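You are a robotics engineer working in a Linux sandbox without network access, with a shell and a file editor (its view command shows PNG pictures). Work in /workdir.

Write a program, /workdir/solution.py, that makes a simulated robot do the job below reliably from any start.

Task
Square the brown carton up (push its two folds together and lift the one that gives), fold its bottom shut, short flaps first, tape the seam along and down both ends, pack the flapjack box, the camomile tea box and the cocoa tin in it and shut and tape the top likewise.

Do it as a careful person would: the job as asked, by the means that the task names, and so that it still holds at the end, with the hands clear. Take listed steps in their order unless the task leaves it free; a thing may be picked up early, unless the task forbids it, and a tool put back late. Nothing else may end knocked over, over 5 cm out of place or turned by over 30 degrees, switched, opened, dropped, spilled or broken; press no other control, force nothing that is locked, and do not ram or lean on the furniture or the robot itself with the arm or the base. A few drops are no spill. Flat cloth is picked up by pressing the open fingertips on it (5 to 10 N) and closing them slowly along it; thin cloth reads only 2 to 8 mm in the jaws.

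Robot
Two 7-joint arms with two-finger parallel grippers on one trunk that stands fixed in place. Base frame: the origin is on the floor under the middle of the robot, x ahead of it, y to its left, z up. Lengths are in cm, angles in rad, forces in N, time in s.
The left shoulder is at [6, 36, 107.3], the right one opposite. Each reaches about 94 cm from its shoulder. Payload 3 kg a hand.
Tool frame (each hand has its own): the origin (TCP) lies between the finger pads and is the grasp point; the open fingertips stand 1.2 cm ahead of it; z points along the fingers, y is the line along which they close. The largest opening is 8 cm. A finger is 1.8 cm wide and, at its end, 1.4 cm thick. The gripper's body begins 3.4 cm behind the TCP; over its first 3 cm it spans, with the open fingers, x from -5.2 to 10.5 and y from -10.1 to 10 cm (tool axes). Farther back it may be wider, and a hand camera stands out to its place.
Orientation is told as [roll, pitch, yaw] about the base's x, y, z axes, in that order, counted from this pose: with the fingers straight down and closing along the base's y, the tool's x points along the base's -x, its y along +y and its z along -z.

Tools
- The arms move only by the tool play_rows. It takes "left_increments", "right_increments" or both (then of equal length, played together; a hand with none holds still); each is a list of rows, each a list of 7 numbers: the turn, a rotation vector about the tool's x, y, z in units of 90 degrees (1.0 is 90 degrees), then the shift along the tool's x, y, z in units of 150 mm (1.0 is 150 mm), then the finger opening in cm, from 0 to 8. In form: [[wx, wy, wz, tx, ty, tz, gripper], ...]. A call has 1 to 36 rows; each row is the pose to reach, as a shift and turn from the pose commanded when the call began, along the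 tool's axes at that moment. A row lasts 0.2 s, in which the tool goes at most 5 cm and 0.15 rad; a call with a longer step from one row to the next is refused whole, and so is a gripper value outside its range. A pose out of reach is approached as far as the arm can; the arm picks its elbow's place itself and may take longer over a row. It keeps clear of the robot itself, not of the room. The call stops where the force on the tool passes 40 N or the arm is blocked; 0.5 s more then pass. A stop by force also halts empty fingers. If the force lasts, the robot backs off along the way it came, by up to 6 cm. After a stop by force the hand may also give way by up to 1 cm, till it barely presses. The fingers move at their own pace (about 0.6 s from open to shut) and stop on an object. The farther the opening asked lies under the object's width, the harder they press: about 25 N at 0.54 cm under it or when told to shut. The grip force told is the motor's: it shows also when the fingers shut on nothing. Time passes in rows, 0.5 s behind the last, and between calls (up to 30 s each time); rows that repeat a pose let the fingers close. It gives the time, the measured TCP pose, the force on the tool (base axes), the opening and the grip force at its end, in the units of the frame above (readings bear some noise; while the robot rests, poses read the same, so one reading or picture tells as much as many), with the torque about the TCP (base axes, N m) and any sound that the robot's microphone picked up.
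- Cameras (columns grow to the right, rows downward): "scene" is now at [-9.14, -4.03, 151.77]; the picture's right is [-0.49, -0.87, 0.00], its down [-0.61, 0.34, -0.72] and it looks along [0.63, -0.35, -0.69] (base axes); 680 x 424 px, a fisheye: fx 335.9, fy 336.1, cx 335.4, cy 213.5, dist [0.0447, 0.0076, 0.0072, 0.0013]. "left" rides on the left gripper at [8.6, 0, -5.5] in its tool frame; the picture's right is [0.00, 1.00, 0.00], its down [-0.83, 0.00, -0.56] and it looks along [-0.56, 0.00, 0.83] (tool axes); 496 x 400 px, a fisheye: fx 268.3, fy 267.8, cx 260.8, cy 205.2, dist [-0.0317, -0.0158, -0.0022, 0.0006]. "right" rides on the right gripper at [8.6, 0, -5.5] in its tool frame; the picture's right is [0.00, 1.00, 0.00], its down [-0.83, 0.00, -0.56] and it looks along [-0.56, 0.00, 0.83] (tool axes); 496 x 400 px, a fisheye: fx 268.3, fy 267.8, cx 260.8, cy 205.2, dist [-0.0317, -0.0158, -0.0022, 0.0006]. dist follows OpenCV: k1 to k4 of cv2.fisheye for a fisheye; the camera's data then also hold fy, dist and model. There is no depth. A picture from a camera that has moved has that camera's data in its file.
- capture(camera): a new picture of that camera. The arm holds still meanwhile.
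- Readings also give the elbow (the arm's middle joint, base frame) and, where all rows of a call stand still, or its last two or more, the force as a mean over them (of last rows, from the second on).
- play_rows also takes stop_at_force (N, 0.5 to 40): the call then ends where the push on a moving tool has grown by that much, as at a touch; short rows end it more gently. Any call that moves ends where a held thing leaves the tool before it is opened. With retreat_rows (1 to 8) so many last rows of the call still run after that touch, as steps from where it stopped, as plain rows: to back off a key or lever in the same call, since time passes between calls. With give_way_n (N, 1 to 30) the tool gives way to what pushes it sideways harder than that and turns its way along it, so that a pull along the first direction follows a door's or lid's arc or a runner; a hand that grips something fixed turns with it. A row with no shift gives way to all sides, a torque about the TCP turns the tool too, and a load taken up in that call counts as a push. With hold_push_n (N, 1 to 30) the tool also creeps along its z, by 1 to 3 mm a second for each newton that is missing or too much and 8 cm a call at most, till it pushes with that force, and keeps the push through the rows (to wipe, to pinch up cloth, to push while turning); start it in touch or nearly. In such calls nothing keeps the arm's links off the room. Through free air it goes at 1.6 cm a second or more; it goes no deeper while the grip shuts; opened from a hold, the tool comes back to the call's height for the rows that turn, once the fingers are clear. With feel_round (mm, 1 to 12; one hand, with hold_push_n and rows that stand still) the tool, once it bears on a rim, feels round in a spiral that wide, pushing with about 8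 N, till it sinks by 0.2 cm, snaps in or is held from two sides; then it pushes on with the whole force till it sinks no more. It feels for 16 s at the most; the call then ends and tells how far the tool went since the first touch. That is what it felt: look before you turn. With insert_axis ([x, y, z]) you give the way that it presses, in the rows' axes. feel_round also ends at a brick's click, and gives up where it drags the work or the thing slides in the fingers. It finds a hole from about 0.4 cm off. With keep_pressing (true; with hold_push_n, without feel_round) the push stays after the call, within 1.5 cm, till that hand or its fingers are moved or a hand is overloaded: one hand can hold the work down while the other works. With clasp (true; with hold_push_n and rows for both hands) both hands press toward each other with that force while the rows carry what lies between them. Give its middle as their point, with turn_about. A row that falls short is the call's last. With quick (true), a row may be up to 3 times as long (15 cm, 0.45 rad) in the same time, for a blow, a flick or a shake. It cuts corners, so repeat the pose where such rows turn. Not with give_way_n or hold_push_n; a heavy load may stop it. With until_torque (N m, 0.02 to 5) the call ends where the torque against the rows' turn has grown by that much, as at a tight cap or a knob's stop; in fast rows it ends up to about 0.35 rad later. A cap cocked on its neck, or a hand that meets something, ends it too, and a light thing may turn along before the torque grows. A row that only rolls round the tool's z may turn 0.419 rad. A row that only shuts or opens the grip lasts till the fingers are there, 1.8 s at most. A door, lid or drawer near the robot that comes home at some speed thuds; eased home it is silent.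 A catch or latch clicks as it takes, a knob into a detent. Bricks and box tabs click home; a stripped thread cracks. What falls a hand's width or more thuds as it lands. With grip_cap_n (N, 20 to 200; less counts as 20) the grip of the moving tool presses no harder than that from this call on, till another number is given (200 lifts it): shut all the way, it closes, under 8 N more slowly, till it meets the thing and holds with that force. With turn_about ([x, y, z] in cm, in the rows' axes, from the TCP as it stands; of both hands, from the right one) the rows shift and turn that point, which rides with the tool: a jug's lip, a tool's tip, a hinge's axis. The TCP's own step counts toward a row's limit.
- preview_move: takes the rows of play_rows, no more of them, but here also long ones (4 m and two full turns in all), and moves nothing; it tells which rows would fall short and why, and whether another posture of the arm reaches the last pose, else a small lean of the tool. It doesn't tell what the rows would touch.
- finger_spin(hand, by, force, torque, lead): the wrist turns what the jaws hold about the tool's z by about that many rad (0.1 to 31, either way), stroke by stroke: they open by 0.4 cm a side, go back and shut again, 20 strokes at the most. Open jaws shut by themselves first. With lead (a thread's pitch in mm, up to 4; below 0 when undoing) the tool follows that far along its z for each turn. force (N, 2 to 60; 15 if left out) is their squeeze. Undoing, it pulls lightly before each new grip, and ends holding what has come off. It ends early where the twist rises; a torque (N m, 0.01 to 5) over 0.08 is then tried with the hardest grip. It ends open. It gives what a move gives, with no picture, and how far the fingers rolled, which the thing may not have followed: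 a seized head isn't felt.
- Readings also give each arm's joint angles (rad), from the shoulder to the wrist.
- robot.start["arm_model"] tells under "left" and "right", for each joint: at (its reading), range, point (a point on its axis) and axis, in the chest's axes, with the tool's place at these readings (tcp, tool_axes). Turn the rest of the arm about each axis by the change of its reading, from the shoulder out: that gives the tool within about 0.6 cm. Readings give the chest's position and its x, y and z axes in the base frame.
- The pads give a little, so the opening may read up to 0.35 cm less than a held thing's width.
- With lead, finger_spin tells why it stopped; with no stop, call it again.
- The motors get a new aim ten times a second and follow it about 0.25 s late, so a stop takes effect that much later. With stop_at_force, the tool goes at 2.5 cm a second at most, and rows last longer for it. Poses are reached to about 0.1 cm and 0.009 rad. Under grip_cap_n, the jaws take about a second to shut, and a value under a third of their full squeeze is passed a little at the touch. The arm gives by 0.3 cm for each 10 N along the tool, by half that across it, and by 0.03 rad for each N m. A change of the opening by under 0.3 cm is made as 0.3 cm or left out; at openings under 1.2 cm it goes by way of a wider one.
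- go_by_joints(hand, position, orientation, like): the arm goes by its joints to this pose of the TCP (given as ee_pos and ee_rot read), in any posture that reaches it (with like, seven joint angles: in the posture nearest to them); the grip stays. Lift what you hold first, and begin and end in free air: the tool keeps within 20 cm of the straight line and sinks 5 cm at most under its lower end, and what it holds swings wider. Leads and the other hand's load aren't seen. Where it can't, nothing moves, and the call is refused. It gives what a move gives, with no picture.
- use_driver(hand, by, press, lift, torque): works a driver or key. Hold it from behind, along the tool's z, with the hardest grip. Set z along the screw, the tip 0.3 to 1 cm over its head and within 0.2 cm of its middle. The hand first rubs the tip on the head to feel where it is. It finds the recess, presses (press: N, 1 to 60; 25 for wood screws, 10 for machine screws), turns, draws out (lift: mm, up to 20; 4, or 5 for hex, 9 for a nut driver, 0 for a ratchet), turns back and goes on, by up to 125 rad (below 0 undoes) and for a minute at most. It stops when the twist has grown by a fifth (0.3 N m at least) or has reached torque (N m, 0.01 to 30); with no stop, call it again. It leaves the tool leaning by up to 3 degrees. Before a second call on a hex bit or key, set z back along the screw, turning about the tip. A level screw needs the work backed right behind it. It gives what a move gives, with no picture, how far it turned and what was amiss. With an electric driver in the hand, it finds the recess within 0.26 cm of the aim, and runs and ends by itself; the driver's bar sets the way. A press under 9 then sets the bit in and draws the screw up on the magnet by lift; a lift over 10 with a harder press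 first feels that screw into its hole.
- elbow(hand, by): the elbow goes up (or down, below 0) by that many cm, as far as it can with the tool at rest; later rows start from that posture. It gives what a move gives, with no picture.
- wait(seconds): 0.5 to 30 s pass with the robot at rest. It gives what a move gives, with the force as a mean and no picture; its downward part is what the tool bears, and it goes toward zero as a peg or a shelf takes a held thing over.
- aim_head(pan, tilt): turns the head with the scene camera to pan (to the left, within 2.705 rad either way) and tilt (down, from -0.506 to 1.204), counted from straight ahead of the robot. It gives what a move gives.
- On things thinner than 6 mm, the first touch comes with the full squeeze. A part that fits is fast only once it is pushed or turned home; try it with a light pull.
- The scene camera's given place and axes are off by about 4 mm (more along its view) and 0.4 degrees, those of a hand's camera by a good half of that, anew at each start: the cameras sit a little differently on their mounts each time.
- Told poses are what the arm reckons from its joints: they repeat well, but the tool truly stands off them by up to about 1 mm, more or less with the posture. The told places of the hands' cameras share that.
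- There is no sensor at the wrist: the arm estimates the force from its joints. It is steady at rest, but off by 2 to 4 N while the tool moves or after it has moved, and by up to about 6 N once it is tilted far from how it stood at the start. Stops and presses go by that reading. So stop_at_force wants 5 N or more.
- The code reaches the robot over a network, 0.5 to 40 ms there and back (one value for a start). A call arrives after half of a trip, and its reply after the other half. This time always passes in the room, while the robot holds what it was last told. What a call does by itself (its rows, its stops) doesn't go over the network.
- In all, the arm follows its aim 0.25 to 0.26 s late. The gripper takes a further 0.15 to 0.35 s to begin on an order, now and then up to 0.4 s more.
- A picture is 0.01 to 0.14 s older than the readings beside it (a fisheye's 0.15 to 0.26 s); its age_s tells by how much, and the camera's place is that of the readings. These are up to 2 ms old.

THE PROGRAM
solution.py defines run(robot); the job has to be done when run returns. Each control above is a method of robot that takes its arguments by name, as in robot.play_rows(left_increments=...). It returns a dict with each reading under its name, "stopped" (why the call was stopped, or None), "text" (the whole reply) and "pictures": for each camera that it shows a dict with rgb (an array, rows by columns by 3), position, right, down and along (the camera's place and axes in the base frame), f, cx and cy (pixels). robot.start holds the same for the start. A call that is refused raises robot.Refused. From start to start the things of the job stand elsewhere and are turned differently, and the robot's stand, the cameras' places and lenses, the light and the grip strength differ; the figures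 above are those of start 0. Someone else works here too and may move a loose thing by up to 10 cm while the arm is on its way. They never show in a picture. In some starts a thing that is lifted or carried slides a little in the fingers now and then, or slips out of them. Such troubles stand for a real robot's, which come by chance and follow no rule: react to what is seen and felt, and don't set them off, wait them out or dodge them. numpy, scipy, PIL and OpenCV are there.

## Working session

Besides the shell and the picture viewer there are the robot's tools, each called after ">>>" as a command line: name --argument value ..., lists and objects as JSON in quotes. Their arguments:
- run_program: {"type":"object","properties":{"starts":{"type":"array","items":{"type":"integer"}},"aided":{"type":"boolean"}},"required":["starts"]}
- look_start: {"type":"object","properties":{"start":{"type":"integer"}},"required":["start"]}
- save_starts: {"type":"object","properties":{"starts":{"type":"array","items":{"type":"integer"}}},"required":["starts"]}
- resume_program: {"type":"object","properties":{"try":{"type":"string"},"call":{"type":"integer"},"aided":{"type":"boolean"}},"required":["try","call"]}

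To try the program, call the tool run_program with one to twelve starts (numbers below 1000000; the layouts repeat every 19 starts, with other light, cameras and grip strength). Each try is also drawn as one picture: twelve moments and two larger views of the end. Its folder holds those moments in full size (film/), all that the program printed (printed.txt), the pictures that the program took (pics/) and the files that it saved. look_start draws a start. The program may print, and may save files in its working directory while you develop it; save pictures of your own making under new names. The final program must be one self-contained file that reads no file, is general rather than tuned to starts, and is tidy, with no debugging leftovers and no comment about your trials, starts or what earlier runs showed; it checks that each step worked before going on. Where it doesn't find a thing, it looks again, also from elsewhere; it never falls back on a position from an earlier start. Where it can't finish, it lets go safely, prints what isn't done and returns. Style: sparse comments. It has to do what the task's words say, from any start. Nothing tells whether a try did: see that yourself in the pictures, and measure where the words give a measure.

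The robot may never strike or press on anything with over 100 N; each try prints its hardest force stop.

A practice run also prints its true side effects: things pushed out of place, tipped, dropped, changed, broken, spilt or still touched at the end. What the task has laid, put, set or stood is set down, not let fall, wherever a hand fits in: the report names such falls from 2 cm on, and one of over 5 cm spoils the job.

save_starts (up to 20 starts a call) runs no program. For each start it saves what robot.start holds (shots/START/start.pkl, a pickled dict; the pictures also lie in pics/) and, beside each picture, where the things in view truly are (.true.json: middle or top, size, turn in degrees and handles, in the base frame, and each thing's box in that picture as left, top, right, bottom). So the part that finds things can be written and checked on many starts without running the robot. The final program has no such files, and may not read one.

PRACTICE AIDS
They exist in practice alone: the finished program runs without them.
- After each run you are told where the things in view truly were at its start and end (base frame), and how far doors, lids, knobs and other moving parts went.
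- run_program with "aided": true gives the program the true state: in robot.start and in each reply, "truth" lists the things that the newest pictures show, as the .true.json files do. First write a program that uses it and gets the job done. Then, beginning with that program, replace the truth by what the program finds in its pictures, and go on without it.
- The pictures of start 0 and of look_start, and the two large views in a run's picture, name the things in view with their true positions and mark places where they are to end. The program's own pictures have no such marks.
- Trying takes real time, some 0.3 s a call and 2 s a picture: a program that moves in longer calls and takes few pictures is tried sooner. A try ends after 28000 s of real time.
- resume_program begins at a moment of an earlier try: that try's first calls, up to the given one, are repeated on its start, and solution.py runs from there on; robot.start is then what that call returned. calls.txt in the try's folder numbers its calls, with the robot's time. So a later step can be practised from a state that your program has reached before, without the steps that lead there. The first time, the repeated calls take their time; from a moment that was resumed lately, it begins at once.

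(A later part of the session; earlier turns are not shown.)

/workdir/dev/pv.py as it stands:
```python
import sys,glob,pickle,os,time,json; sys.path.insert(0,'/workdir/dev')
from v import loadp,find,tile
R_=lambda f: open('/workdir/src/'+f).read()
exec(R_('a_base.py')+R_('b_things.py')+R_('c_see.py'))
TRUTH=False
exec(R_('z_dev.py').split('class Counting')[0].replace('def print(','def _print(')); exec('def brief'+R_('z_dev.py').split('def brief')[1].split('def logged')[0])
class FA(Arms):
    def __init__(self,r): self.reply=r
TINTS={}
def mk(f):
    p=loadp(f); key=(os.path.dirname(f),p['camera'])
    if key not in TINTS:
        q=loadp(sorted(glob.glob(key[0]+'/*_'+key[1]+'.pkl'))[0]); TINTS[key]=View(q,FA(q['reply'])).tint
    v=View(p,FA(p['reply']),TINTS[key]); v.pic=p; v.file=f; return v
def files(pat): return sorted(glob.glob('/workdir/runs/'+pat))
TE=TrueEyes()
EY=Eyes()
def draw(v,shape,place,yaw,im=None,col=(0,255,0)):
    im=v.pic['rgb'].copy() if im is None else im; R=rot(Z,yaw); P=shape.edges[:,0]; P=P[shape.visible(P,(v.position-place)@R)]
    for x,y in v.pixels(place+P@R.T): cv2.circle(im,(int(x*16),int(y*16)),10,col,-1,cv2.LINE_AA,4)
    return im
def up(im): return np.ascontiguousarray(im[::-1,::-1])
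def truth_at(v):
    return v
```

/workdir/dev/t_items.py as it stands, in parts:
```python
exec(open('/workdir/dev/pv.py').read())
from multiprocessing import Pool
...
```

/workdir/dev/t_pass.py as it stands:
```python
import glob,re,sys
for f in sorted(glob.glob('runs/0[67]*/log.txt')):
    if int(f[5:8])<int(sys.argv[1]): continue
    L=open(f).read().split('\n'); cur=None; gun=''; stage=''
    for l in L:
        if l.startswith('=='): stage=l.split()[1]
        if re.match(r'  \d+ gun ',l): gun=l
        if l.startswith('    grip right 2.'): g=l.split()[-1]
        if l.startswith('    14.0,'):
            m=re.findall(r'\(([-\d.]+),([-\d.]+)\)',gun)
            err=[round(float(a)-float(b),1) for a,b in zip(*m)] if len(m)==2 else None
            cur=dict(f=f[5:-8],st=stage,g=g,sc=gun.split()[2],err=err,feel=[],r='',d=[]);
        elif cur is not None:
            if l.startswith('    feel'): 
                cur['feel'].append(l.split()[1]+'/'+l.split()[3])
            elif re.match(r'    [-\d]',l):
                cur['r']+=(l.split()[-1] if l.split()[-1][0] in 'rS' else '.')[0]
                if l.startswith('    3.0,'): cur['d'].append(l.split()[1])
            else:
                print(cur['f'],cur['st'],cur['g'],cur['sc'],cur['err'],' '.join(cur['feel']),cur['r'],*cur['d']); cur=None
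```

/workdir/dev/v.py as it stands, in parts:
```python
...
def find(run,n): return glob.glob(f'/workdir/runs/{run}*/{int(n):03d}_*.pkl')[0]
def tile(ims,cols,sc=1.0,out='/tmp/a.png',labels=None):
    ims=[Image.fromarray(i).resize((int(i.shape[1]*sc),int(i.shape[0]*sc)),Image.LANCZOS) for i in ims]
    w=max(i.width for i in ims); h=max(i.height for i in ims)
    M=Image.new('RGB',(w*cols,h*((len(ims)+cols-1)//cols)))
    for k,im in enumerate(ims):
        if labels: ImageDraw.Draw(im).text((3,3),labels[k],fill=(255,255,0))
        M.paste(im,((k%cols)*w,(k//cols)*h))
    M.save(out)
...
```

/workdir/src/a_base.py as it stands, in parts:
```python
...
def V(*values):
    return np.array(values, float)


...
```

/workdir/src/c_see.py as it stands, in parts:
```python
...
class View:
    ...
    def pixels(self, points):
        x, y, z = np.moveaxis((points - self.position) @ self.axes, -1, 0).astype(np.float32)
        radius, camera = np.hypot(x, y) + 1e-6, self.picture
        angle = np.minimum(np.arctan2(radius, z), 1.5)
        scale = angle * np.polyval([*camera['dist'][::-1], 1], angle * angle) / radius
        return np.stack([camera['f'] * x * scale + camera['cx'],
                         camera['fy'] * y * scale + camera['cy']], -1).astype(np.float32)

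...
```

>>> run_program --starts '[79,80,81,82,83,84,85,86,87,88,89,90]' --aided true

```text
start 79: the program ran to its end; ended at 1039 s after 472 calls; force stops 0; side effects: none; picture: runs/090_start79/film.png
truly, at the start (base frame, cm): brown carton middle [72.8, -25.9, 74.2], turned -74.0 degrees; flapjack box middle [68.9, 16.9, 76.1], turned 23.0 degrees; brown carton inside top [68.1, -27.3, 81.8], turned -74.0 degrees; camomile tea box middle [71.8, -5.4, 76.4], turned 74.0 degrees; cocoa tin middle [60.9, -2.8, 76.8], turned -109.0 degrees; brown carton left bottom flap middle [63.2, -25.0, 74.8], turned to 0.0 degrees (shut 90.0, open 0.0); brown carton front bottom flap middle [63.8, -28.5, 74.2], turned to 0.0 degrees (shut 90.0, open 0.0); brown carton back bottom flap middle [68.0, -42.9, 75.1], turned to 0.0 degrees (shut 90.0, open 0.0); brown carton left wall middle [71.9, -22.5, 74.8], turned to 2.0 degrees (shut 90.0, open 0.0); brown carton left top flap middle [80.5, -20.0, 74.8], turned to 0.0 degrees (shut 90.0, open 0.0); brown carton back wall middle [77.0, -40.3, 75.1], turned to 178.0 degrees (shut 90.0, open 0.0)
truly, at the end (base frame, cm): brown carton middle [58.2, -10.3, 79.7], turned 149.0 degrees; brown carton right top flap middle [55.6, 0.3, 84.9], turned to 89.9 degrees (shut 90.0, open 0.0); brown carton back top flap middle [63.5, -0.1, 85.3], turned to 90.2 degrees (shut 90.0, open 0.0); brown carton right wall middle [52.2, 2.2, 79.7], turned to 87.5 degrees (shut 90.0, open 0.0); brown carton back wall middle [65.5, 3.2, 79.7], turned to 92.5 degrees (shut 90.0, open 0.0); brown carton front top flap middle [60.1, -7.1, 85.3], turned to 90.2 degrees (shut 90.0, open 0.0); brown carton left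 top flap middle [68.1, -7.5, 84.9], turned to 89.9 degrees (shut 90.0, open 0.0); red tape gun middle [70.9, -65.6, 76.9], turned 21.0 degrees
truly, parts that move: brown carton left bottom flap turns from 90 (shut) to 0 (open) degrees: 0 at the start, 0 to 110.3 on the way, 89.7 at the end; brown carton front bottom flap turns from 90 (shut) to 0 (open) degrees: 0 at the start, -1.4 to 90.3 on the way, 90 at the end; brown carton back bottom flap turns from 90 (shut) to 0 (open) degrees: 0 at the start, -6.4 to 90.3 on the way, 90 at the end; brown carton left wall turns from 90 (shut) to 0 (open) degrees: 2 at the start, 2 to 90.1 on the way, 87.5 at the end; brown carton left top flap turns from 90 (shut) to 0 (open) degrees: 0 at the start, 0 to 111.1 on the way, 89.9 at the end; brown carton back wall turns from 90 (shut) to 0 (open) degrees: 178 at the start, 89.9 to 178 on the way, 92.5 at the end; brown carton back top flap turns from 90 (shut) to 0 (open) degrees: 0 at the start, -112.9 to 90.3 on the way, 90.2 at the end; brown carton front top flap turns from 90 (shut) to 0 (open) degrees: 0 at the start, -114.4 to 90.3 on the way, 90.2 at the end
472 DONE 472

start 80: the program ran to its end; ended at 998 s after 457 calls; force stops 0; side effects: none; picture: runs/090_start80/film.png
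truly, at the start (base frame, cm): brown carton middle [70.1, -21.3, 74.2], turned -75.0 degrees; flapjack box middle [58.6, 4.1, 76.1], turned 122.0 degrees; brown carton inside top [65.3, -22.6, 81.8], turned -75.0 degrees; camomile tea box middle [78.7, 17.1, 76.4], turned 166.0 degrees; cocoa tin middle [69.6, 1.5, 76.8], turned 38.0 degrees; brown carton back bottom flap middle [64.9, -38.2, 75.1], turned to 0.0 degrees (shut 90.0, open 0.0); brown carton front bottom flap middle [61.1, -23.7, 74.2], turned to 0.0 degrees (shut 90.0, open 0.0); brown carton back wall middle [74.0, -35.8, 75.1], turned to 178.0 degrees (shut 90.0, open 0.0); brown carton left bottom flap middle [60.5, -20.2, 74.8], turned to 0.0 degrees (shut 90.0, open 0.0); brown carton left wall middle [69.2, -17.9, 74.8], turned to 2.0 degrees (shut 90.0, open 0.0); brown carton back top flap middle [83.1, -33.4, 75.1], turned to 0.0 degrees (shut 90.0, open 0.0)
truly, at the end (base frame, cm): brown carton middle [58.9, -9.9, 79.7], turned 152.0 degrees; brown carton right top flap middle [55.8, 0.6, 84.9], turned to 89.9 degrees (shut 90.0, open 0.0); brown carton back top flap middle [63.7, 0.5, 85.3], turned to 90.2 degrees (shut 90.0, open 0.0); brown carton right wall middle [52.3, 2.3, 79.7], turned to 87.5 degrees (shut 90.0, open 0.0); brown carton back wall middle [65.5, 3.9, 79.7], turned to 92.5 degrees (shut 90.0, open 0.0); brown carton front top flap middle [60.7, -6.6, 85.3], turned to 90.2 degrees (shut 90.0, open 0.0); brown carton left top flap middle [68.6, -6.6, 84.9], turned to 89.9 degrees (shut 90.0, open 0.0); red tape gun middle [77.4, -60.4, 76.9], turned -6.0 degrees
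truly, parts that move: brown carton back bottom flap turns from 90 (shut) to 0 (open) degrees: 0 at the start, -5 to 90.3 on the way, 90 at the end; brown carton front bottom flap turns from 90 (shut) to 0 (open) degrees: 0 at the start, -1.4 to 90.3 on the way, 90 at the end; brown carton back wall turns from 90 (shut) to 0 (open) degrees: 178 at the start, 89.8 to 178 on the way, 92.5 at the end; brown carton left bottom flap turns from 90 (shut) to 0 (open) degrees: 0 at the start, 0 to 112.4 on the way, 89.7 at the end; brown carton left wall turns from 90 (shut) to 0 (open) degrees: 2 at the start, 2 to 90.2 on the way, 87.5 at the end; brown carton back top flap turns from 90 (shut) to 0 (open) degrees: 0 at the start, -113.4 to 90.3 on the way, 90.2 at the end; brown carton left top flap turns from 90 (shut) to 0 (open) degrees: 0 at the start, 0 to 112.3 on the way, 89.9 at the end; stapler arm turns from 0 (shut) to 9 (open) degrees: -0 at the start, -0 to -0 on the way, -0 at the end
457 DONE 457

start 81: the program ran to its end; ended at 983 s after 453 calls; force stops 0; side effects: none; picture: runs/090_start81/film.png
truly, at the start (base frame, cm): brown carton middle [62.4, -8.4, 74.2], turned -82.0 degrees; flapjack box middle [80.8, 0.2, 76.1], turned 94.0 degrees; brown carton inside top [57.5, -9.1, 81.8], turned -82.0 degrees; camomile tea box middle [78.5, 18.8, 76.4], turned -138.0 degrees; cocoa tin middle [55.6, 9.0, 76.8], turned 161.0 degrees; brown carton back bottom flap middle [55.3, -24.6, 75.1], turned to 0.0 degrees (shut 90.0, open 0.0); brown carton front bottom flap middle [53.1, -9.7, 74.2], turned to 0.0 degrees (shut 90.0, open 0.0); brown carton left bottom flap middle [53.0, -6.2, 74.8], turned to 0.0 degrees (shut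 90.0, open 0.0); brown carton back wall middle [64.6, -23.2, 75.1], turned to 178.0 degrees (shut 90.0, open 0.0); brown carton left wall middle [61.9, -4.9, 74.8], turned to 2.0 degrees (shut 90.0, open 0.0); brown carton back top flap middle [73.9, -21.8, 75.1], turned to 0.0 degrees (shut 90.0, open 0.0); brown carton front top flap middle [71.7, -7.0, 74.2], turned to 0.0 degrees (shut 90.0, open 0.0); brown carton left top flap middle [70.8, -3.6, 74.8], turned to 0.0 degrees (shut 90.0, open 0.0)
truly, at the end (base frame, cm): brown carton middle [58.7, -9.1, 79.7], turned 148.0 degrees; brown carton right top flap middle [56.4, 1.7, 84.9], turned to 89.9 degrees (shut 90.0, open 0.0); brown carton back top flap middle [64.3, 1.0, 85.3], turned to 90.2 degrees (shut 90.0, open 0.0); brown carton right wall middle [53.1, 3.6, 79.7], turned to 87.4 degrees (shut 90.0, open 0.0); brown carton back wall middle [66.3, 4.3, 79.7], turned to 92.6 degrees (shut 90.0, open 0.0); brown carton front top flap middle [60.7, -5.8, 85.3], turned to 90.2 degrees (shut 90.0, open 0.0); red tape gun middle [70.0, -61.9, 76.9], turned 1.0 degrees; brown carton left top flap middle [68.7, -6.5, 84.9], turned to 89.9 degrees (shut 90.0, open 0.0)
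truly, parts that move: brown carton back bottom flap turns from 90 (shut) to 0 (open) degrees: 0 at the start, -5.7 to 90.3 on the way, 90 at the end; brown carton front bottom flap turns from 90 (shut) to 0 (open) degrees: 0 at the start, -1.4 to 90.3 on the way, 90 at the end; brown carton left bottom flap turns from 90 (shut) to 0 (open) degrees: 0 at the start, 0 to 111.3 on the way, 89.7 at the end; brown carton back wall turns from 90 (shut) to 0 (open) degrees: 178 at the start, 89.9 to 178 on the way, 92.6 at the end; brown carton left wall turns from 90 (shut) to 0 (open) degrees: 2 at the start, 2 to 90.1 on the way, 87.4 at the end; brown carton back top flap turns from 90 (shut) to 0 (open) degrees: 0 at the start, -114.1 to 90.3 on the way, 90.2 at the end; brown carton front top flap turns from 90 (shut) to 0 (open) degrees: 0 at the start, -114.8 to 90.3 on the way, 90.2 at the end; brown carton left top flap turns from 90 (shut) to 0 (open) degrees: 0 at the start, 0 to 112.6 on the way, 89.9 at the end
453 DONE 453

start 82: the program ran to its end; ended at 1029 s after 481 calls; force stops 0; side effects: none; picture: runs/090_start82/film.png
truly, at the start (base frame, cm): flapjack box middle [79.0, 13.9, 76.1], turned -83.0 degrees; brown carton inside top [70.6, -10.2, 81.8], turned -122.0 degrees; camomile tea box middle [92.0, 15.0, 76.4], turned -123.0 degrees; cocoa tin middle [60.7, 12.8, 76.8], turned 177.0 degrees; brown carton right bottom flap middle [57.3, -23.7, 74.4], turned to -0.0 degrees (shut 90.0, open 0.0); brown carton back bottom flap middle [58.8, -20.5, 75.1], turned to 0.0 degrees (shut 90.0, open 0.0); brown carton back wall middle [66.8, -25.5, 75.1], turned to 178.0 degrees (shut 90.0, open 0.0); brown carton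 back top flap middle [74.7, -30.5, 75.1], turned to 0.0 degrees (shut 90.0, open 0.0); brown carton front bottom flap middle [66.8, -7.8, 74.2], turned to 0.0 degrees (shut 90.0, open 0.0); brown carton left bottom flap middle [69.0, -5.1, 74.8], turned to 0.0 degrees (shut 90.0, open 0.0); brown carton left wall middle [76.6, -9.9, 74.8], turned to 2.0 degrees (shut 90.0, open 0.0); brown carton front top flap middle [82.7, -17.8, 74.2], turned to 0.0 degrees (shut 90.0, open 0.0); brown carton left top flap middle [84.2, -14.7, 74.8], turned to 0.0 degrees (shut 90.0, open 0.0); red tape gun middle [84.3, -45.5, 76.9], turned 11.0 degrees
truly, at the end (base frame, cm): brown carton middle [58.1, -8.9, 79.7], turned 146.0 degrees; brown carton right top flap middle [56.2, 1.8, 84.9], turned to 89.9 degrees (shut 90.0, open 0.0); brown carton back top flap middle [64.1, 0.9, 85.3], turned to 90.2 degrees (shut 90.0, open 0.0); brown carton right wall middle [52.9, 3.9, 79.7], turned to 87.8 degrees (shut 90.0, open 0.0); brown carton back wall middle [66.3, 4.1, 79.7], turned to 92.2 degrees (shut 90.0, open 0.0); brown carton front top flap middle [60.2, -5.8, 85.3], turned to 90.2 degrees (shut 90.0, open 0.0); brown carton left top flap middle [68.2, -6.7, 84.9], turned to 89.9 degrees (shut 90.0, open 0.0); red tape gun middle [84.3, -45.7, 76.9], turned 12.0 degrees
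truly, parts that move: brown carton right bottom flap turns from 90 (shut) to 0 (open) degrees: -0 at the start, -0 to 109.8 on the way, 89.8 at the end; brown carton back bottom flap turns from 90 (shut) to 0 (open) degrees: 0 at the start, -5.4 to 90.3 on the way, 90 at the end; brown carton back wall turns from 90 (shut) to 0 (open) degrees: 178 at the start, 88.9 to 178 on the way, 92.2 at the end; brown carton back top flap turns from 90 (shut) to 0 (open) degrees: 0 at the start, -114.5 to 90.3 on the way, 90.2 at the end; brown carton front bottom flap turns from 90 (shut) to 0 (open) degrees: 0 at the start, -1.4 to 90.3 on the way, 90.1 at the end; brown carton left bottom flap turns from 90 (shut) to 0 (open) degrees: 0 at the start, 0 to 111.5 on the way, 89.7 at the end; brown carton left wall turns from 90 (shut) to 0 (open) degrees: 2 at the start, 2 to 91.1 on the way, 87.8 at the end; brown carton front top flap turns from 90 (shut) to 0 (open) degrees: 0 at the start, -115.1 to 90.3 on the way, 90.2 at the end
315 Trouble: something is in the way of the left hand
481 DONE 481

start 83: the program ran to its end; ended at 996 s after 450 calls; force stops 0; side effects: none; picture: runs/090_start83/film.png
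truly, at the start (base frame, cm): flapjack box middle [62.6, 9.3, 76.1], turned 64.0 degrees; brown carton inside top [69.1, -18.1, 81.8], turned -111.0 degrees; camomile tea box middle [77.1, 1.4, 76.4], turned 166.0 degrees; cocoa tin middle [51.3, 10.5, 76.8], turned 155.0 degrees; brown carton right bottom flap middle [58.7, -33.9, 74.4], turned to -0.0 degrees (shut 90.0, open 0.0); brown carton back bottom flap middle [59.6, -30.5, 75.1], turned to 0.0 degrees (shut 90.0, open 0.0); brown carton back wall middle [68.3, -33.9, 75.1], turned to 178.0 degrees (shut 90.0, open 0.0); brown carton front bottom flap middle [65.0, -16.5, 74.2], turned to 0.0 degrees (shut 90.0, open 0.0); brown carton left bottom flap middle [66.6, -13.4, 74.8], turned to 0.0 degrees (shut 90.0, open 0.0); brown carton back top flap middle [77.1, -37.3, 75.1], turned to 0.0 degrees (shut 90.0, open 0.0); brown carton left wall middle [75.0, -16.7, 74.8], turned to 2.0 degrees (shut 90.0, open 0.0); red tape gun middle [77.7, -53.4, 76.9], turned 12.0 degrees
truly, at the end (base frame, cm): brown carton middle [58.7, -9.5, 79.7], turned 150.0 degrees; brown carton right top flap middle [56.0, 1.1, 84.9], turned to 89.9 degrees (shut 90.0, open 0.0); brown carton back top flap middle [63.9, 0.8, 85.3], turned to 90.2 degrees (shut 90.0, open 0.0); brown carton right wall middle [52.6, 2.9, 79.7], turned to 87.4 degrees (shut 90.0, open 0.0); brown carton back wall middle [65.8, 4.1, 79.7], turned to 92.6 degrees (shut 90.0, open 0.0); brown carton front top flap middle [60.6, -6.2, 85.3], turned to 90.2 degrees (shut 90.0, open 0.0); brown carton left top flap middle [68.6, -6.5, 84.9], turned to 89.9 degrees (shut 90.0, open 0.0); red tape gun middle [77.9, -53.2, 76.9], turned 12.0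 degrees
truly, parts that move: brown carton right bottom flap turns from 90 (shut) to 0 (open) degrees: -0 at the start, -0 to 109.1 on the way, 89.8 at the end; brown carton back bottom flap turns from 90 (shut) to 0 (open) degrees: 0 at the start, -5.6 to 90.3 on the way, 90 at the end; brown carton back wall turns from 90 (shut) to 0 (open) degrees: 178 at the start, 89.2 to 178 on the way, 92.6 at the end; brown carton front bottom flap turns from 90 (shut) to 0 (open) degrees: 0 at the start, -1.5 to 90.3 on the way, 90 at the end; brown carton left bottom flap turns from 90 (shut) to 0 (open) degrees: 0 at the start, 0 to 112.4 on the way, 89.7 at the end; brown carton back top flap turns from 90 (shut) to 0 (open) degrees: 0 at the start, -114.7 to 90.3 on the way, 90.2 at the end; brown carton left wall turns from 90 (shut) to 0 (open) degrees: 2 at the start, 2 to 90.8 on the way, 87.4 at the end; brown carton left top flap turns from 90 (shut) to 0 (open) degrees: 0 at the start, 0 to 111.3 on the way, 89.9 at the end
450 DONE 450

start 84: the program ran to its end; ended at 1017 s after 467 calls; force stops 0; side effects: none; picture: runs/090_start84/film.png
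truly, at the start (base frame, cm): brown carton middle [62.4, -13.0, 74.2], turned -86.0 degrees; flapjack box middle [73.8, 20.5, 76.1], turned -177.0 degrees; brown carton inside top [57.5, -13.4, 81.8], turned -86.0 degrees; camomile tea box middle [82.0, 0.7, 76.4], turned 142.0 degrees; cocoa tin middle [67.7, 6.4, 76.8], turned -36.0 degrees; brown carton back wall middle [63.4, -28.0, 75.1], turned to 178.0 degrees (shut 90.0, open 0.0); brown carton back bottom flap middle [54.0, -28.6, 75.1], turned to 0.0 degrees (shut 90.0, open 0.0); brown carton back top flap middle [72.8, -27.4, 75.1], turned to 0.0 degrees (shut 90.0, open 0.0); brown carton front bottom flap middle [53.1, -13.7, 74.2], turned to 0.0 degrees (shut 90.0, open 0.0); brown carton left wall middle [62.2, -9.5, 74.8], turned to 2.0 degrees (shut 90.0, open 0.0); brown carton left bottom flap middle [53.2, -10.1, 74.8], turned to 0.0 degrees (shut 90.0, open 0.0); brown carton front top flap middle [71.8, -12.4, 74.2], turned to 0.0 degrees (shut 90.0, open 0.0); brown carton left top flap middle [71.2, -8.9, 74.8], turned to 0.0 degrees (shut 90.0, open 0.0); red tape gun middle [79.1, -55.8, 76.9], turned 8.0 degrees
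truly, at the end (base frame, cm): brown carton middle [58.4, -9.5, 79.7], turned 146.0 degrees; brown carton right top flap middle [56.4, 1.2, 84.9], turned to 89.9 degrees (shut 90.0, open 0.0); brown carton back top flap middle [64.3, 0.4, 85.3], turned to 90.3 degrees (shut 90.0, open 0.0); brown carton right wall middle [53.1, 3.2, 79.7], turned to 87.5 degrees (shut 90.0, open 0.0); brown carton back wall middle [66.4, 3.6, 79.7], turned to 92.5 degrees (shut 90.0, open 0.0); brown carton front top flap middle [60.6, -6.4, 85.3], turned to 90.2 degrees (shut 90.0, open 0.0); brown carton left top flap middle [68.5, -7.2, 84.9], turned to 89.9 degrees (shut 90.0, open 0.0); red tape gun middle [78.8, -55.8, 76.9], turned 9.0 degrees
truly, parts that move: brown carton back wall turns from 90 (shut) to 0 (open) degrees: 178 at the start, 89 to 178 on the way, 92.5 at the end; brown carton back bottom flap turns from 90 (shut) to 0 (open) degrees: 0 at the start, -6.1 to 90.3 on the way, 90.1 at the end; brown carton back top flap turns from 90 (shut) to 0 (open) degrees: 0 at the start, -114.2 to 90.3 on the way, 90.3 at the end; brown carton front bottom flap turns from 90 (shut) to 0 (open) degrees: 0 at the start, -1.6 to 90.3 on the way, 90 at the end; brown carton left wall turns from 90 (shut) to 0 (open) degrees: 2 at the start, 2 to 91 on the way, 87.5 at the end; brown carton left bottom flap turns from 90 (shut) to 0 (open) degrees: 0 at the start, 0 to 110.7 on the way, 89.7 at the end; brown carton front top flap turns from 90 (shut) to 0 (open) degrees: 0 at the start, -115.3 to 90.3 on the way, 90.2 at the end; brown carton left top flap turns from 90 (shut) to 0 (open) degrees: 0 at the start, 0 to 111.3 on the way, 89.9 at the end
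302 Trouble: a thing slipped out of the left hand
467 DONE 467

start 85: the program ran to its end; ended at 968 s after 441 calls; force stops 0; side effects: none; picture: runs/090_start85/film.png
truly, at the start (base frame, cm): brown carton middle [62.1, -14.0, 74.2], turned -63.0 degrees; flapjack box middle [66.4, 19.0, 76.1], turned -92.0 degrees; brown carton inside top [57.7, -16.2, 81.8], turned -63.0 degrees; camomile tea box middle [84.0, 7.3, 76.4], turned -19.0 degrees; cocoa tin middle [60.7, 6.6, 76.8], turned -69.0 degrees; brown carton back bottom flap middle [60.5, -31.6, 75.1], turned to 0.0 degrees (shut 90.0, open 0.0); brown carton back wall middle [68.9, -27.3, 75.1], turned to 178.0 degrees (shut 90.0, open 0.0); brown carton front bottom flap middle [53.8, -18.2, 74.2], turned to 0.0 degrees (shut 90.0, open 0.0); brown carton left bottom flap middle [52.5, -14.9, 74.8], turned to 0.0 degrees (shut 90.0, open 0.0); brown carton left wall middle [60.5, -10.8, 74.8], turned to 2.0 degrees (shut 90.0, open 0.0); brown carton back top flap middle [77.3, -23.1, 75.1], turned to 0.0 degrees (shut 90.0, open 0.0); brown carton front top flap middle [70.5, -9.7, 74.2], turned to 0.0 degrees (shut 90.0, open 0.0); brown carton left top flap middle [68.6, -6.8, 74.8], turned to 0.0 degrees (shut 90.0, open 0.0); red tape gun middle [81.3, -53.6, 76.9], turned 1.0 degrees
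truly, at the end (base frame, cm): brown carton middle [58.2, -9.0, 79.7], turned 147.0 degrees; brown carton right top flap middle [56.0, 1.7, 84.9], turned to 89.9 degrees (shut 90.0, open 0.0); brown carton back top flap middle [64.0, 1.0, 85.3], turned to 90.2 degrees (shut 90.0, open 0.0); brown carton right wall middle [52.7, 3.7, 79.7], turned to 87.7 degrees (shut 90.0, open 0.0); brown carton back wall middle [66.0, 4.2, 79.7], turned to 92.3 degrees (shut 90.0, open 0.0); brown carton front top flap middle [60.3, -5.8, 85.3], turned to 90.2 degrees (shut 90.0, open 0.0); brown carton left top flap middle [68.3, -6.5, 84.9], turned to 89.9 degrees (shut 90.0, open 0.0); red tape gun middle [81.2, -53.6, 76.9], turned 1.0 degrees
truly, parts that move: brown carton back bottom flap turns from 90 (shut) to 0 (open) degrees: 0 at the start, -4.9 to 90.3 on the way, 90 at the end; brown carton back wall turns from 90 (shut) to 0 (open) degrees: 178 at the start, 88.8 to 178 on the way, 92.3 at the end; brown carton front bottom flap turns from 90 (shut) to 0 (open) degrees: 0 at the start, -1.4 to 90.3 on the way, 90 at the end; brown carton left bottom flap turns from 90 (shut) to 0 (open) degrees: 0 at the start, 0 to 111.1 on the way, 89.7 at the end; brown carton left wall turns from 90 (shut) to 0 (open) degrees: 2 at the start, 2 to 91.2 on the way, 87.7 at the end; brown carton back top flap turns from 90 (shut) to 0 (open) degrees: 0 at the start, -113.6 to 90.3 on the way, 90.2 at the end; brown carton front top flap turns from 90 (shut) to 0 (open) degrees: 0 at the start, -114.7 to 90.3 on the way, 90.2 at the end; brown carton left top flap turns from 90 (shut) to 0 (open) degrees: 0 at the start, 0 to 113.2 on the way, 89.9 at the end
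441 DONE 441

start 86: the program ran to its end; ended at 955 s after 432 calls; force stops 0; side effects: none; picture: runs/090_start86/film.png
truly, at the start (base frame, cm): brown carton middle [65.6, -16.6, 74.2], turned -49.0 degrees; flapjack box middle [65.9, 16.4, 76.1], turned -119.0 degrees; brown carton inside top [61.9, -19.9, 81.8], turned -49.0 degrees; camomile tea box middle [84.3, 19.2, 76.4], turned 94.0 degrees; cocoa tin middle [54.3, 3.8, 76.8], turned -53.0 degrees; brown carton left bottom flap middle [56.5, -19.8, 74.8], turned to 0.0 degrees (shut 90.0, open 0.0); brown carton front bottom flap middle [58.5, -22.7, 74.2], turned to 0.0 degrees (shut 90.0, open 0.0); brown carton back bottom flap middle [68.3, -34.1, 75.1], turned to 0.0 degrees (shut 90.0, open 0.0); brown carton left wall middle [63.3, -14.0, 74.8], turned to 2.0 degrees (shut 90.0, open 0.0); brown carton back wall middle [75.4, -28.0, 75.1], turned to 178.0 degrees (shut 90.0, open 0.0); brown carton left top flap middle [70.2, -8.1, 74.8], turned to 0.0 degrees (shut 90.0, open 0.0); red tape gun middle [70.5, -53.4, 76.9], turned 2.0 degrees
truly, at the end (base frame, cm): brown carton middle [59.8, -9.6, 79.7], turned 148.0 degrees; brown carton right top flap middle [57.4, 1.1, 84.9], turned to 89.9 degrees (shut 90.0, open 0.0); brown carton back top flap middle [65.3, 0.6, 85.3], turned to 90.3 degrees (shut 90.0, open 0.0); brown carton right wall middle [54.0, 3.0, 79.7], turned to 87.4 degrees (shut 90.0, open 0.0); brown carton back wall middle [67.3, 3.9, 79.7], turned to 92.6 degrees (shut 90.0, open 0.0); red tape gun middle [70.2, -53.0, 76.9], turned 3.0 degrees; brown carton front top flap middle [61.8, -6.3, 85.3], turned to 90.2 degrees (shut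 90.0, open 0.0); brown carton left top flap middle [69.8, -6.8, 84.9], turned to 89.9 degrees (shut 90.0, open 0.0)
truly, parts that move: brown carton left bottom flap turns from 90 (shut) to 0 (open) degrees: 0 at the start, 0 to 112.9 on the way, 89.7 at the end; brown carton front bottom flap turns from 90 (shut) to 0 (open) degrees: 0 at the start, -1.4 to 90.3 on the way, 90 at the end; brown carton back bottom flap turns from 90 (shut) to 0 (open) degrees: 0 at the start, -5.8 to 90.3 on the way, 90 at the end; brown carton left wall turns from 90 (shut) to 0 (open) degrees: 2 at the start, 2 to 90.8 on the way, 87.4 at the end; brown carton back wall turns from 90 (shut) to 0 (open) degrees: 178 at the start, 89.2 to 178 on the way, 92.6 at the end; brown carton left top flap turns from 90 (shut) to 0 (open) degrees: 0 at the start, 0 to 110.9 on the way, 89.9 at the end; brown carton front top flap turns from 90 (shut) to 0 (open) degrees: 0 at the start, -114.4 to 90.3 on the way, 90.2 at the end; brown carton back top flap turns from 90 (shut) to 0 (open) degrees: 0 at the start, -114.3 to 90.3 on the way, 90.3 at the end
432 DONE 432

start 87: the program ran to its end; ended at 1024 s after 462 calls; force stops 0; side effects: none; picture: runs/090_start87/film.png
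truly, at the start (base frame, cm): brown carton middle [71.4, -21.0, 74.2], turned -87.0 degrees; flapjack box middle [63.8, 0.2, 76.1], turned 18.0 degrees; brown carton inside top [66.5, -21.3, 81.8], turned -87.0 degrees; camomile tea box middle [66.4, 20.3, 76.4], turned -8.0 degrees; cocoa tin middle [81.1, -2.2, 76.8], turned 77.0 degrees; brown carton back bottom flap middle [62.8, -36.4, 75.1], turned to 0.0 degrees (shut 90.0, open 0.0); brown carton front bottom flap middle [62.1, -21.5, 74.2], turned to 0.0 degrees (shut 90.0, open 0.0); brown carton left bottom flap middle [62.3, -17.9, 74.8], turned to 0.0 degrees (shut 90.0, open 0.0); brown carton back wall middle [72.1, -36.0, 75.1], turned to 178.0 degrees (shut 90.0, open 0.0); brown carton left wall middle [71.3, -17.5, 74.8], turned to 2.0 degrees (shut 90.0, open 0.0)
truly, at the end (base frame, cm): brown carton middle [59.5, -10.9, 79.7], turned 152.0 degrees; brown carton right top flap middle [56.3, -0.4, 84.9], turned to 89.9 degrees (shut 90.0, open 0.0); brown carton back top flap middle [64.3, -0.4, 85.3], turned to 90.2 degrees (shut 90.0, open 0.0); brown carton right wall middle [52.9, 1.3, 79.7], turned to 87.5 degrees (shut 90.0, open 0.0); brown carton back wall middle [66.1, 3.0, 79.7], turned to 92.5 degrees (shut 90.0, open 0.0); brown carton front top flap middle [61.3, -7.5, 85.3], turned to 90.2 degrees (shut 90.0, open 0.0); brown carton left top flap middle [69.2, -7.5, 84.9], turned to 89.9 degrees (shut 90.0, open 0.0); red tape gun middle [82.7, -57.6, 76.9], turned 34.0 degrees
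truly, parts that move: brown carton back bottom flap turns from 90 (shut) to 0 (open) degrees: 0 at the start, -4.9 to 90.3 on the way, 90 at the end; brown carton front bottom flap turns from 90 (shut) to 0 (open) degrees: 0 at the start, -1.4 to 90.3 on the way, 90 at the end; brown carton left bottom flap turns from 90 (shut) to 0 (open) degrees: 0 at the start, 0 to 112.4 on the way, 89.7 at the end; brown carton back wall turns from 90 (shut) to 0 (open) degrees: 178 at the start, 89.2 to 178 on the way, 92.5 at the end; brown carton left wall turns from 90 (shut) to 0 (open) degrees: 2 at the start, 2 to 90.8 on the way, 87.5 at the end; brown carton back top flap turns from 90 (shut) to 0 (open) degrees: 0 at the start, -113 to 90.3 on the way, 90.2 at the end; brown carton left top flap turns from 90 (shut) to 0 (open) degrees: 0 at the start, 0 to 112.1 on the way, 89.9 at the end; brown carton front top flap turns from 90 (shut) to 0 (open) degrees: 0 at the start, -115.3 to 90.3 on the way, 90.2 at the end
462 DONE 462

start 88: the program ran to its end; ended at 1042 s after 473 calls; force stops 0; side effects: none; picture: runs/090_start88/film.png
truly, at the start (base frame, cm): brown carton middle [70.3, -23.4, 74.2], turned -65.0 degrees; flapjack box middle [79.1, 17.5, 76.1], turned 79.0 degrees; brown carton inside top [65.8, -25.6, 81.8], turned -65.0 degrees; camomile tea box middle [83.0, -2.9, 76.4], turned 4.0 degrees; cocoa tin middle [60.0, 7.1, 76.8], turned 84.0 degrees; brown carton front bottom flap middle [61.8, -27.4, 74.2], turned to 0.0 degrees (shut 90.0, open 0.0); brown carton left bottom flap middle [60.7, -24.1, 74.8], turned to 0.0 degrees (shut 90.0, open 0.0); brown carton back bottom flap middle [68.1, -41.0, 75.1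], turned to 0.0 degrees (shut 90.0, open 0.0); brown carton left wall middle [68.8, -20.3, 74.8], turned to 2.0 degrees (shut 90.0, open 0.0); brown carton back wall middle [76.6, -37.0, 75.1], turned to 178.0 degrees (shut 90.0, open 0.0); brown carton left top flap middle [76.9, -16.5, 74.8], turned to 0.0 degrees (shut 90.0, open 0.0); brown carton front top flap middle [78.8, -19.5, 74.2], turned to 0.0 degrees (shut 90.0, open 0.0); brown carton back top flap middle [85.1, -33.0, 75.1], turned to 0.0 degrees (shut 90.0, open 0.0); red tape gun middle [78.8, -55.7, 76.9], turned -2.0 degrees
truly, at the end (base frame, cm): brown carton middle [59.5, -10.0, 79.7], turned 149.0 degrees; brown carton right top flap middle [56.9, 0.6, 84.9], turned to 89.9 degrees (shut 90.0, open 0.0); brown carton back top flap middle [64.8, 0.2, 85.3], turned to 90.2 degrees (shut 90.0, open 0.0); brown carton right wall middle [53.6, 2.5, 79.7], turned to 87.4 degrees (shut 90.0, open 0.0); brown carton back wall middle [66.8, 3.5, 79.7], turned to 92.6 degrees (shut 90.0, open 0.0); brown carton front top flap middle [61.4, -6.8, 85.3], turned to 90.2 degrees (shut 90.0, open 0.0); brown carton left top flap middle [69.4, -7.2, 84.9], turned to 89.9 degrees (shut 90.0, open 0.0); red tape gun middle [78.8, -55.7, 76.9], turned -2.0 degrees
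truly, parts that move: brown carton front bottom flap turns from 90 (shut) to 0 (open) degrees: 0 at the start, -1.4 to 90.3 on the way, 90 at the end; brown carton left bottom flap turns from 90 (shut) to 0 (open) degrees: 0 at the start, 0 to 112.6 on the way, 89.7 at the end; brown carton back bottom flap turns from 90 (shut) to 0 (open) degrees: 0 at the start, -5.6 to 90.3 on the way, 90 at the end; brown carton left wall turns from 90 (shut) to 0 (open) degrees: 2 at the start, 2 to 90.7 on the way, 87.4 at the end; brown carton back wall turns from 90 (shut) to 0 (open) degrees: 178 at the start, 89.3 to 178 on the way, 92.6 at the end; brown carton left top flap turns from 90 (shut) to 0 (open) degrees: 0 at the start, 0 to 112.1 on the way, 89.9 at the end; brown carton front top flap turns from 90 (shut) to 0 (open) degrees: 0 at the start, -113.9 to 90.3 on the way, 90.2 at the end; brown carton back top flap turns from 90 (shut) to 0 (open) degrees: 0 at the start, -114.4 to 90.3 on the way, 90.2 at the end
309 Trouble: a thing slipped out of the left hand
473 DONE 473

start 89: the program ran to its end; ended at 991 s after 456 calls; force stops 0; side effects: none; picture: runs/090_start89/film.png
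truly, at the start (base frame, cm): brown carton middle [69.9, -29.0, 74.2], turned -114.0 degrees; flapjack box middle [72.1, 4.7, 76.1], turned 23.0 degrees; brown carton inside top [65.4, -27.0, 81.8], turned -114.0 degrees; camomile tea box middle [86.3, -1.0, 76.4], turned 114.0 degrees; cocoa tin middle [59.4, -2.5, 76.8], turned 23.0 degrees; brown carton right bottom flap middle [54.3, -42.3, 74.4], turned to -0.0 degrees (shut 90.0, open 0.0); brown carton back bottom flap middle [55.3, -38.9, 75.1], turned to 0.0 degrees (shut 90.0, open 0.0); brown carton back wall middle [63.9, -42.7, 75.1], turned to 178.0 degrees (shut 90.0, open 0.0); brown carton back top flap middle [72.5, -46.5, 75.1], turned to 0.0 degrees (shut 90.0, open 0.0); brown carton front bottom flap middle [61.3, -25.2, 74.2], turned to 0.0 degrees (shut 90.0, open 0.0); brown carton left bottom flap middle [63.1, -22.2, 74.8], turned to 0.0 degrees (shut 90.0, open 0.0); brown carton left wall middle [71.3, -25.8, 74.8], turned to 2.0 degrees (shut 90.0, open 0.0); brown carton front top flap middle [78.5, -32.8, 74.2], turned to 0.0 degrees (shut 90.0, open 0.0); brown carton left top flap middle [79.6, -29.4, 74.8], turned to 0.0 degrees (shut 90.0, open 0.0)
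truly, at the end (base frame, cm): brown carton middle [58.4, -8.9, 79.7], turned 147.0 degrees; brown carton right top flap middle [56.2, 1.9, 84.9], turned to 89.9 degrees (shut 90.0, open 0.0); brown carton back top flap middle [64.1, 1.1, 85.3], turned to 90.3 degrees (shut 90.0, open 0.0); brown carton right wall middle [53.0, 3.8, 79.7], turned to 87.4 degrees (shut 90.0, open 0.0); brown carton back wall middle [66.2, 4.3, 79.7], turned to 92.6 degrees (shut 90.0, open 0.0); brown carton front top flap middle [60.5, -5.7, 85.3], turned to 90.2 degrees (shut 90.0, open 0.0); brown carton left top flap middle [68.4, -6.5, 84.9], turned to 89.9 degrees (shut 90.0, open 0.0)
truly, parts that move: brown carton right bottom flap turns from 90 (shut) to 0 (open) degrees: -0 at the start, -0 to 110.8 on the way, 89.8 at the end; brown carton back bottom flap turns from 90 (shut) to 0 (open) degrees: 0 at the start, -6.1 to 90.3 on the way, 90 at the end; brown carton back wall turns from 90 (shut) to 0 (open) degrees: 178 at the start, 88.8 to 178 on the way, 92.6 at the end; brown carton back top flap turns from 90 (shut) to 0 (open) degrees: 0 at the start, -112 to 90.3 on the way, 90.3 at the end; brown carton front bottom flap turns from 90 (shut) to 0 (open) degrees: 0 at the start, -1.4 to 90.3 on the way, 90 at the end; brown carton left bottom flap turns from 90 (shut) to 0 (open) degrees: 0 at the start, 0 to 111.7 on the way, 89.7 at the end; brown carton left wall turns from 90 (shut) to 0 (open) degrees: 2 at the start, 2 to 91.2 on the way, 87.4 at the end; brown carton front top flap turns from 90 (shut) to 0 (open) degrees: 0 at the start, -114.5 to 90.3 on the way, 90.2 at the end
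456 DONE 456

start 90: the program ran to its end; ended at 1030 s after 466 calls; force stops 0; side effects: none; picture: runs/090_start90/film.png
truly, at the start (base frame, cm): brown carton middle [58.9, -23.8, 74.2], turned -91.0 degrees; flapjack box middle [71.9, 21.8, 76.1], turned 86.0 degrees; brown carton inside top [54.0, -23.7, 81.8], turned -91.0 degrees; camomile tea box middle [74.1, 4.0, 76.4], turned -5.0 degrees; cocoa tin middle [60.5, -6.9, 76.8], turned -68.0 degrees; brown carton back bottom flap middle [49.2, -38.6, 75.1], turned to 0.0 degrees (shut 90.0, open 0.0); brown carton front bottom flap middle [49.5, -23.6, 74.2], turned to 0.0 degrees (shut 90.0, open 0.0); brown carton back wall middle [58.6, -38.8, 75.1], turned to 178.0 degrees (shut 90.0, open 0.0); brown carton left bottom flap middle [50.0, -20.1, 74.8], turned to 0.0 degrees (shut 90.0, open 0.0); brown carton left wall middle [59.0, -20.3, 74.8], turned to 2.0 degrees (shut 90.0, open 0.0); brown carton back top flap middle [68.0, -39.0, 75.1], turned to 0.0 degrees (shut 90.0, open 0.0); brown carton front top flap middle [68.3, -24.0, 74.2], turned to 0.0 degrees (shut 90.0, open 0.0); brown carton left top flap middle [68.0, -20.5, 74.8], turned to 0.0 degrees (shut 90.0, open 0.0)
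truly, at the end (base frame, cm): brown carton middle [59.1, -9.3, 79.7], turned 152.0 degrees; brown carton right top flap middle [56.0, 1.2, 84.9], turned to 89.9 degrees (shut 90.0, open 0.0); brown carton back top flap middle [64.0, 1.2, 85.3], turned to 90.2 degrees (shut 90.0, open 0.0); brown carton right wall middle [52.6, 2.9, 79.7], turned to 87.4 degrees (shut 90.0, open 0.0); brown carton back wall middle [65.8, 4.6, 79.7], turned to 92.6 degrees (shut 90.0, open 0.0); brown carton front top flap middle [60.9, -5.9, 85.3], turned to 90.2 degrees (shut 90.0, open 0.0); brown carton left top flap middle [68.9, -6.0, 84.9], turned to 89.9 degrees (shut 90.0, open 0.0)
truly, parts that move: brown carton back bottom flap turns from 90 (shut) to 0 (open) degrees: 0 at the start, -5.2 to 90.3 on the way, 90 at the end; brown carton front bottom flap turns from 90 (shut) to 0 (open) degrees: 0 at the start, -1.6 to 90.3 on the way, 90 at the end; brown carton back wall turns from 90 (shut) to 0 (open) degrees: 178 at the start, 89 to 178 on the way, 92.6 at the end; brown carton left bottom flap turns from 90 (shut) to 0 (open) degrees: 0 at the start, 0 to 111.7 on the way, 89.7 at the end; brown carton left wall turns from 90 (shut) to 0 (open) degrees: 2 at the start, 2 to 91 on the way, 87.4 at the end; brown carton back top flap turns from 90 (shut) to 0 (open) degrees: 0 at the start, -114.1 to 90.3 on the way, 90.2 at the end; brown carton front top flap turns from 90 (shut) to 0 (open) degrees: 0 at the start, -115.7 to 90.3 on the way, 90.2 at the end; brown carton left top flap turns from 90 (shut) to 0 (open) degrees: 0 at the start, 0 to 112 on the way, 89.9 at the end
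301 Trouble: the left hand missed its hold
466 DONE 466
```

```bash
cd /workdir; cat runs/090_start79/printed.txt | tail; for s in 79 80 81 82 83 84 85 86 87 88 89 90; do echo $s $(grep untaped runs/090_start$s/log.txt | awk '{print $1":"$4}' | uniq | tr '\n' ' '); done; python dev/t_pass.py 90 | cut -c1-170 | head -30; ls runs/090_start79/film
```

```text
472 DONE 472
79 228:0 454:0
80 227:0 439:0
81 234:0 435:0
82 235:0 463:0
83 228:0 432:0
84 220:0 449:0
85 220:0 423:0
86 210:0 414:0
87 227:0 441:1 444:0
88 227:0 455:0
89 236:0 438:0
90 220:0 448:0
00_0s.png
01_39s.png
02_74s.png
03_118s.png
04_176s.png
05_253s.png
06_319s.png
07_445s.png
08_619s.png
09_771s.png
10_902s.png
11_1039s.png
```

View /workdir/runs/090_start79/film.png

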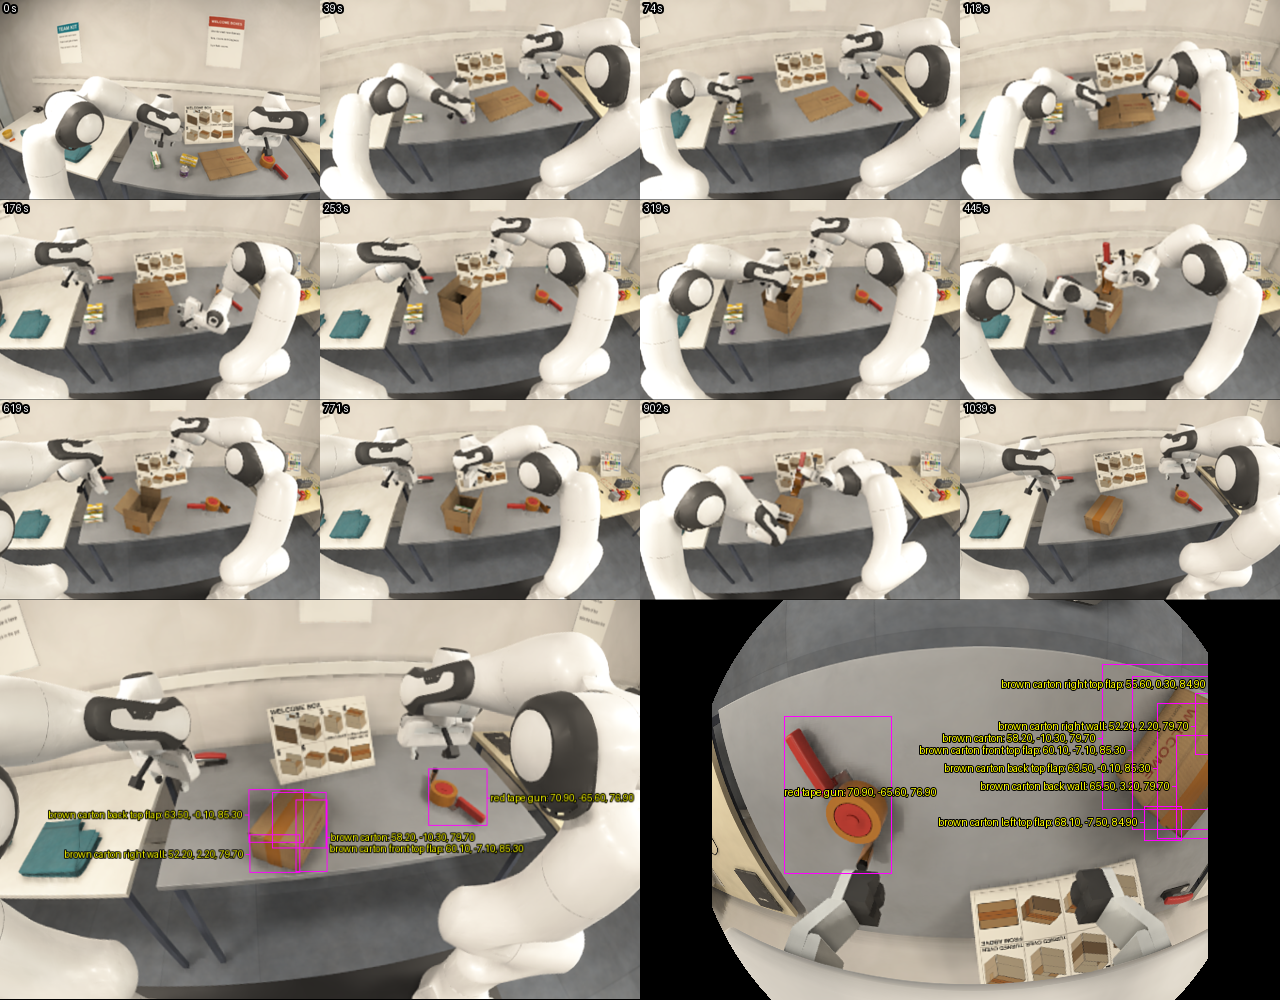

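```bash
cd /workdir && cat > dev/ends.py <<'EOF'
import sys
exec(open('dev/pv.py').read())
ims=[];L=[]
for s in sys.argv[2:]:
    r='%s_start%s'%(sys.argv[1],s)
    calls=[]
    for l in open(f'runs/{r}/log.txt'):
        if 'TAPED' in l.split('|')[0] and ' carton ' in l: calls.append((int(l.split()[0]),l))
    for n,l in (calls[0],calls[-1]):
        for k in (n-1,n):
            v=mk(find(r,k)); xy=eval(l[l.index('('):l.index(')')+1]); z=89 if 'bottom' in l.split('|')[0] else 82
            c=v.pixels(V(*xy,z)[None])[0].astype(int); h=95 if z>85 else 80
            im=np.pad(v.pic['rgb'],((100,100),(100,100),(0,0)))[c[1]+100-h:c[1]+100+h,c[0]+100-h:c[0]+100+h][::-1,::-1]
            ims.append(cv2.resize(im,(200,200),interpolation=cv2.INTER_CUBIC)); L.append(f'{s}:{k}')
tile(ims,8,1.0,labels=L)
EOF
python dev/ends.py 090 79 80 81 82 83 84 85 86 87 88 89 90
```

```text
(no output)
```

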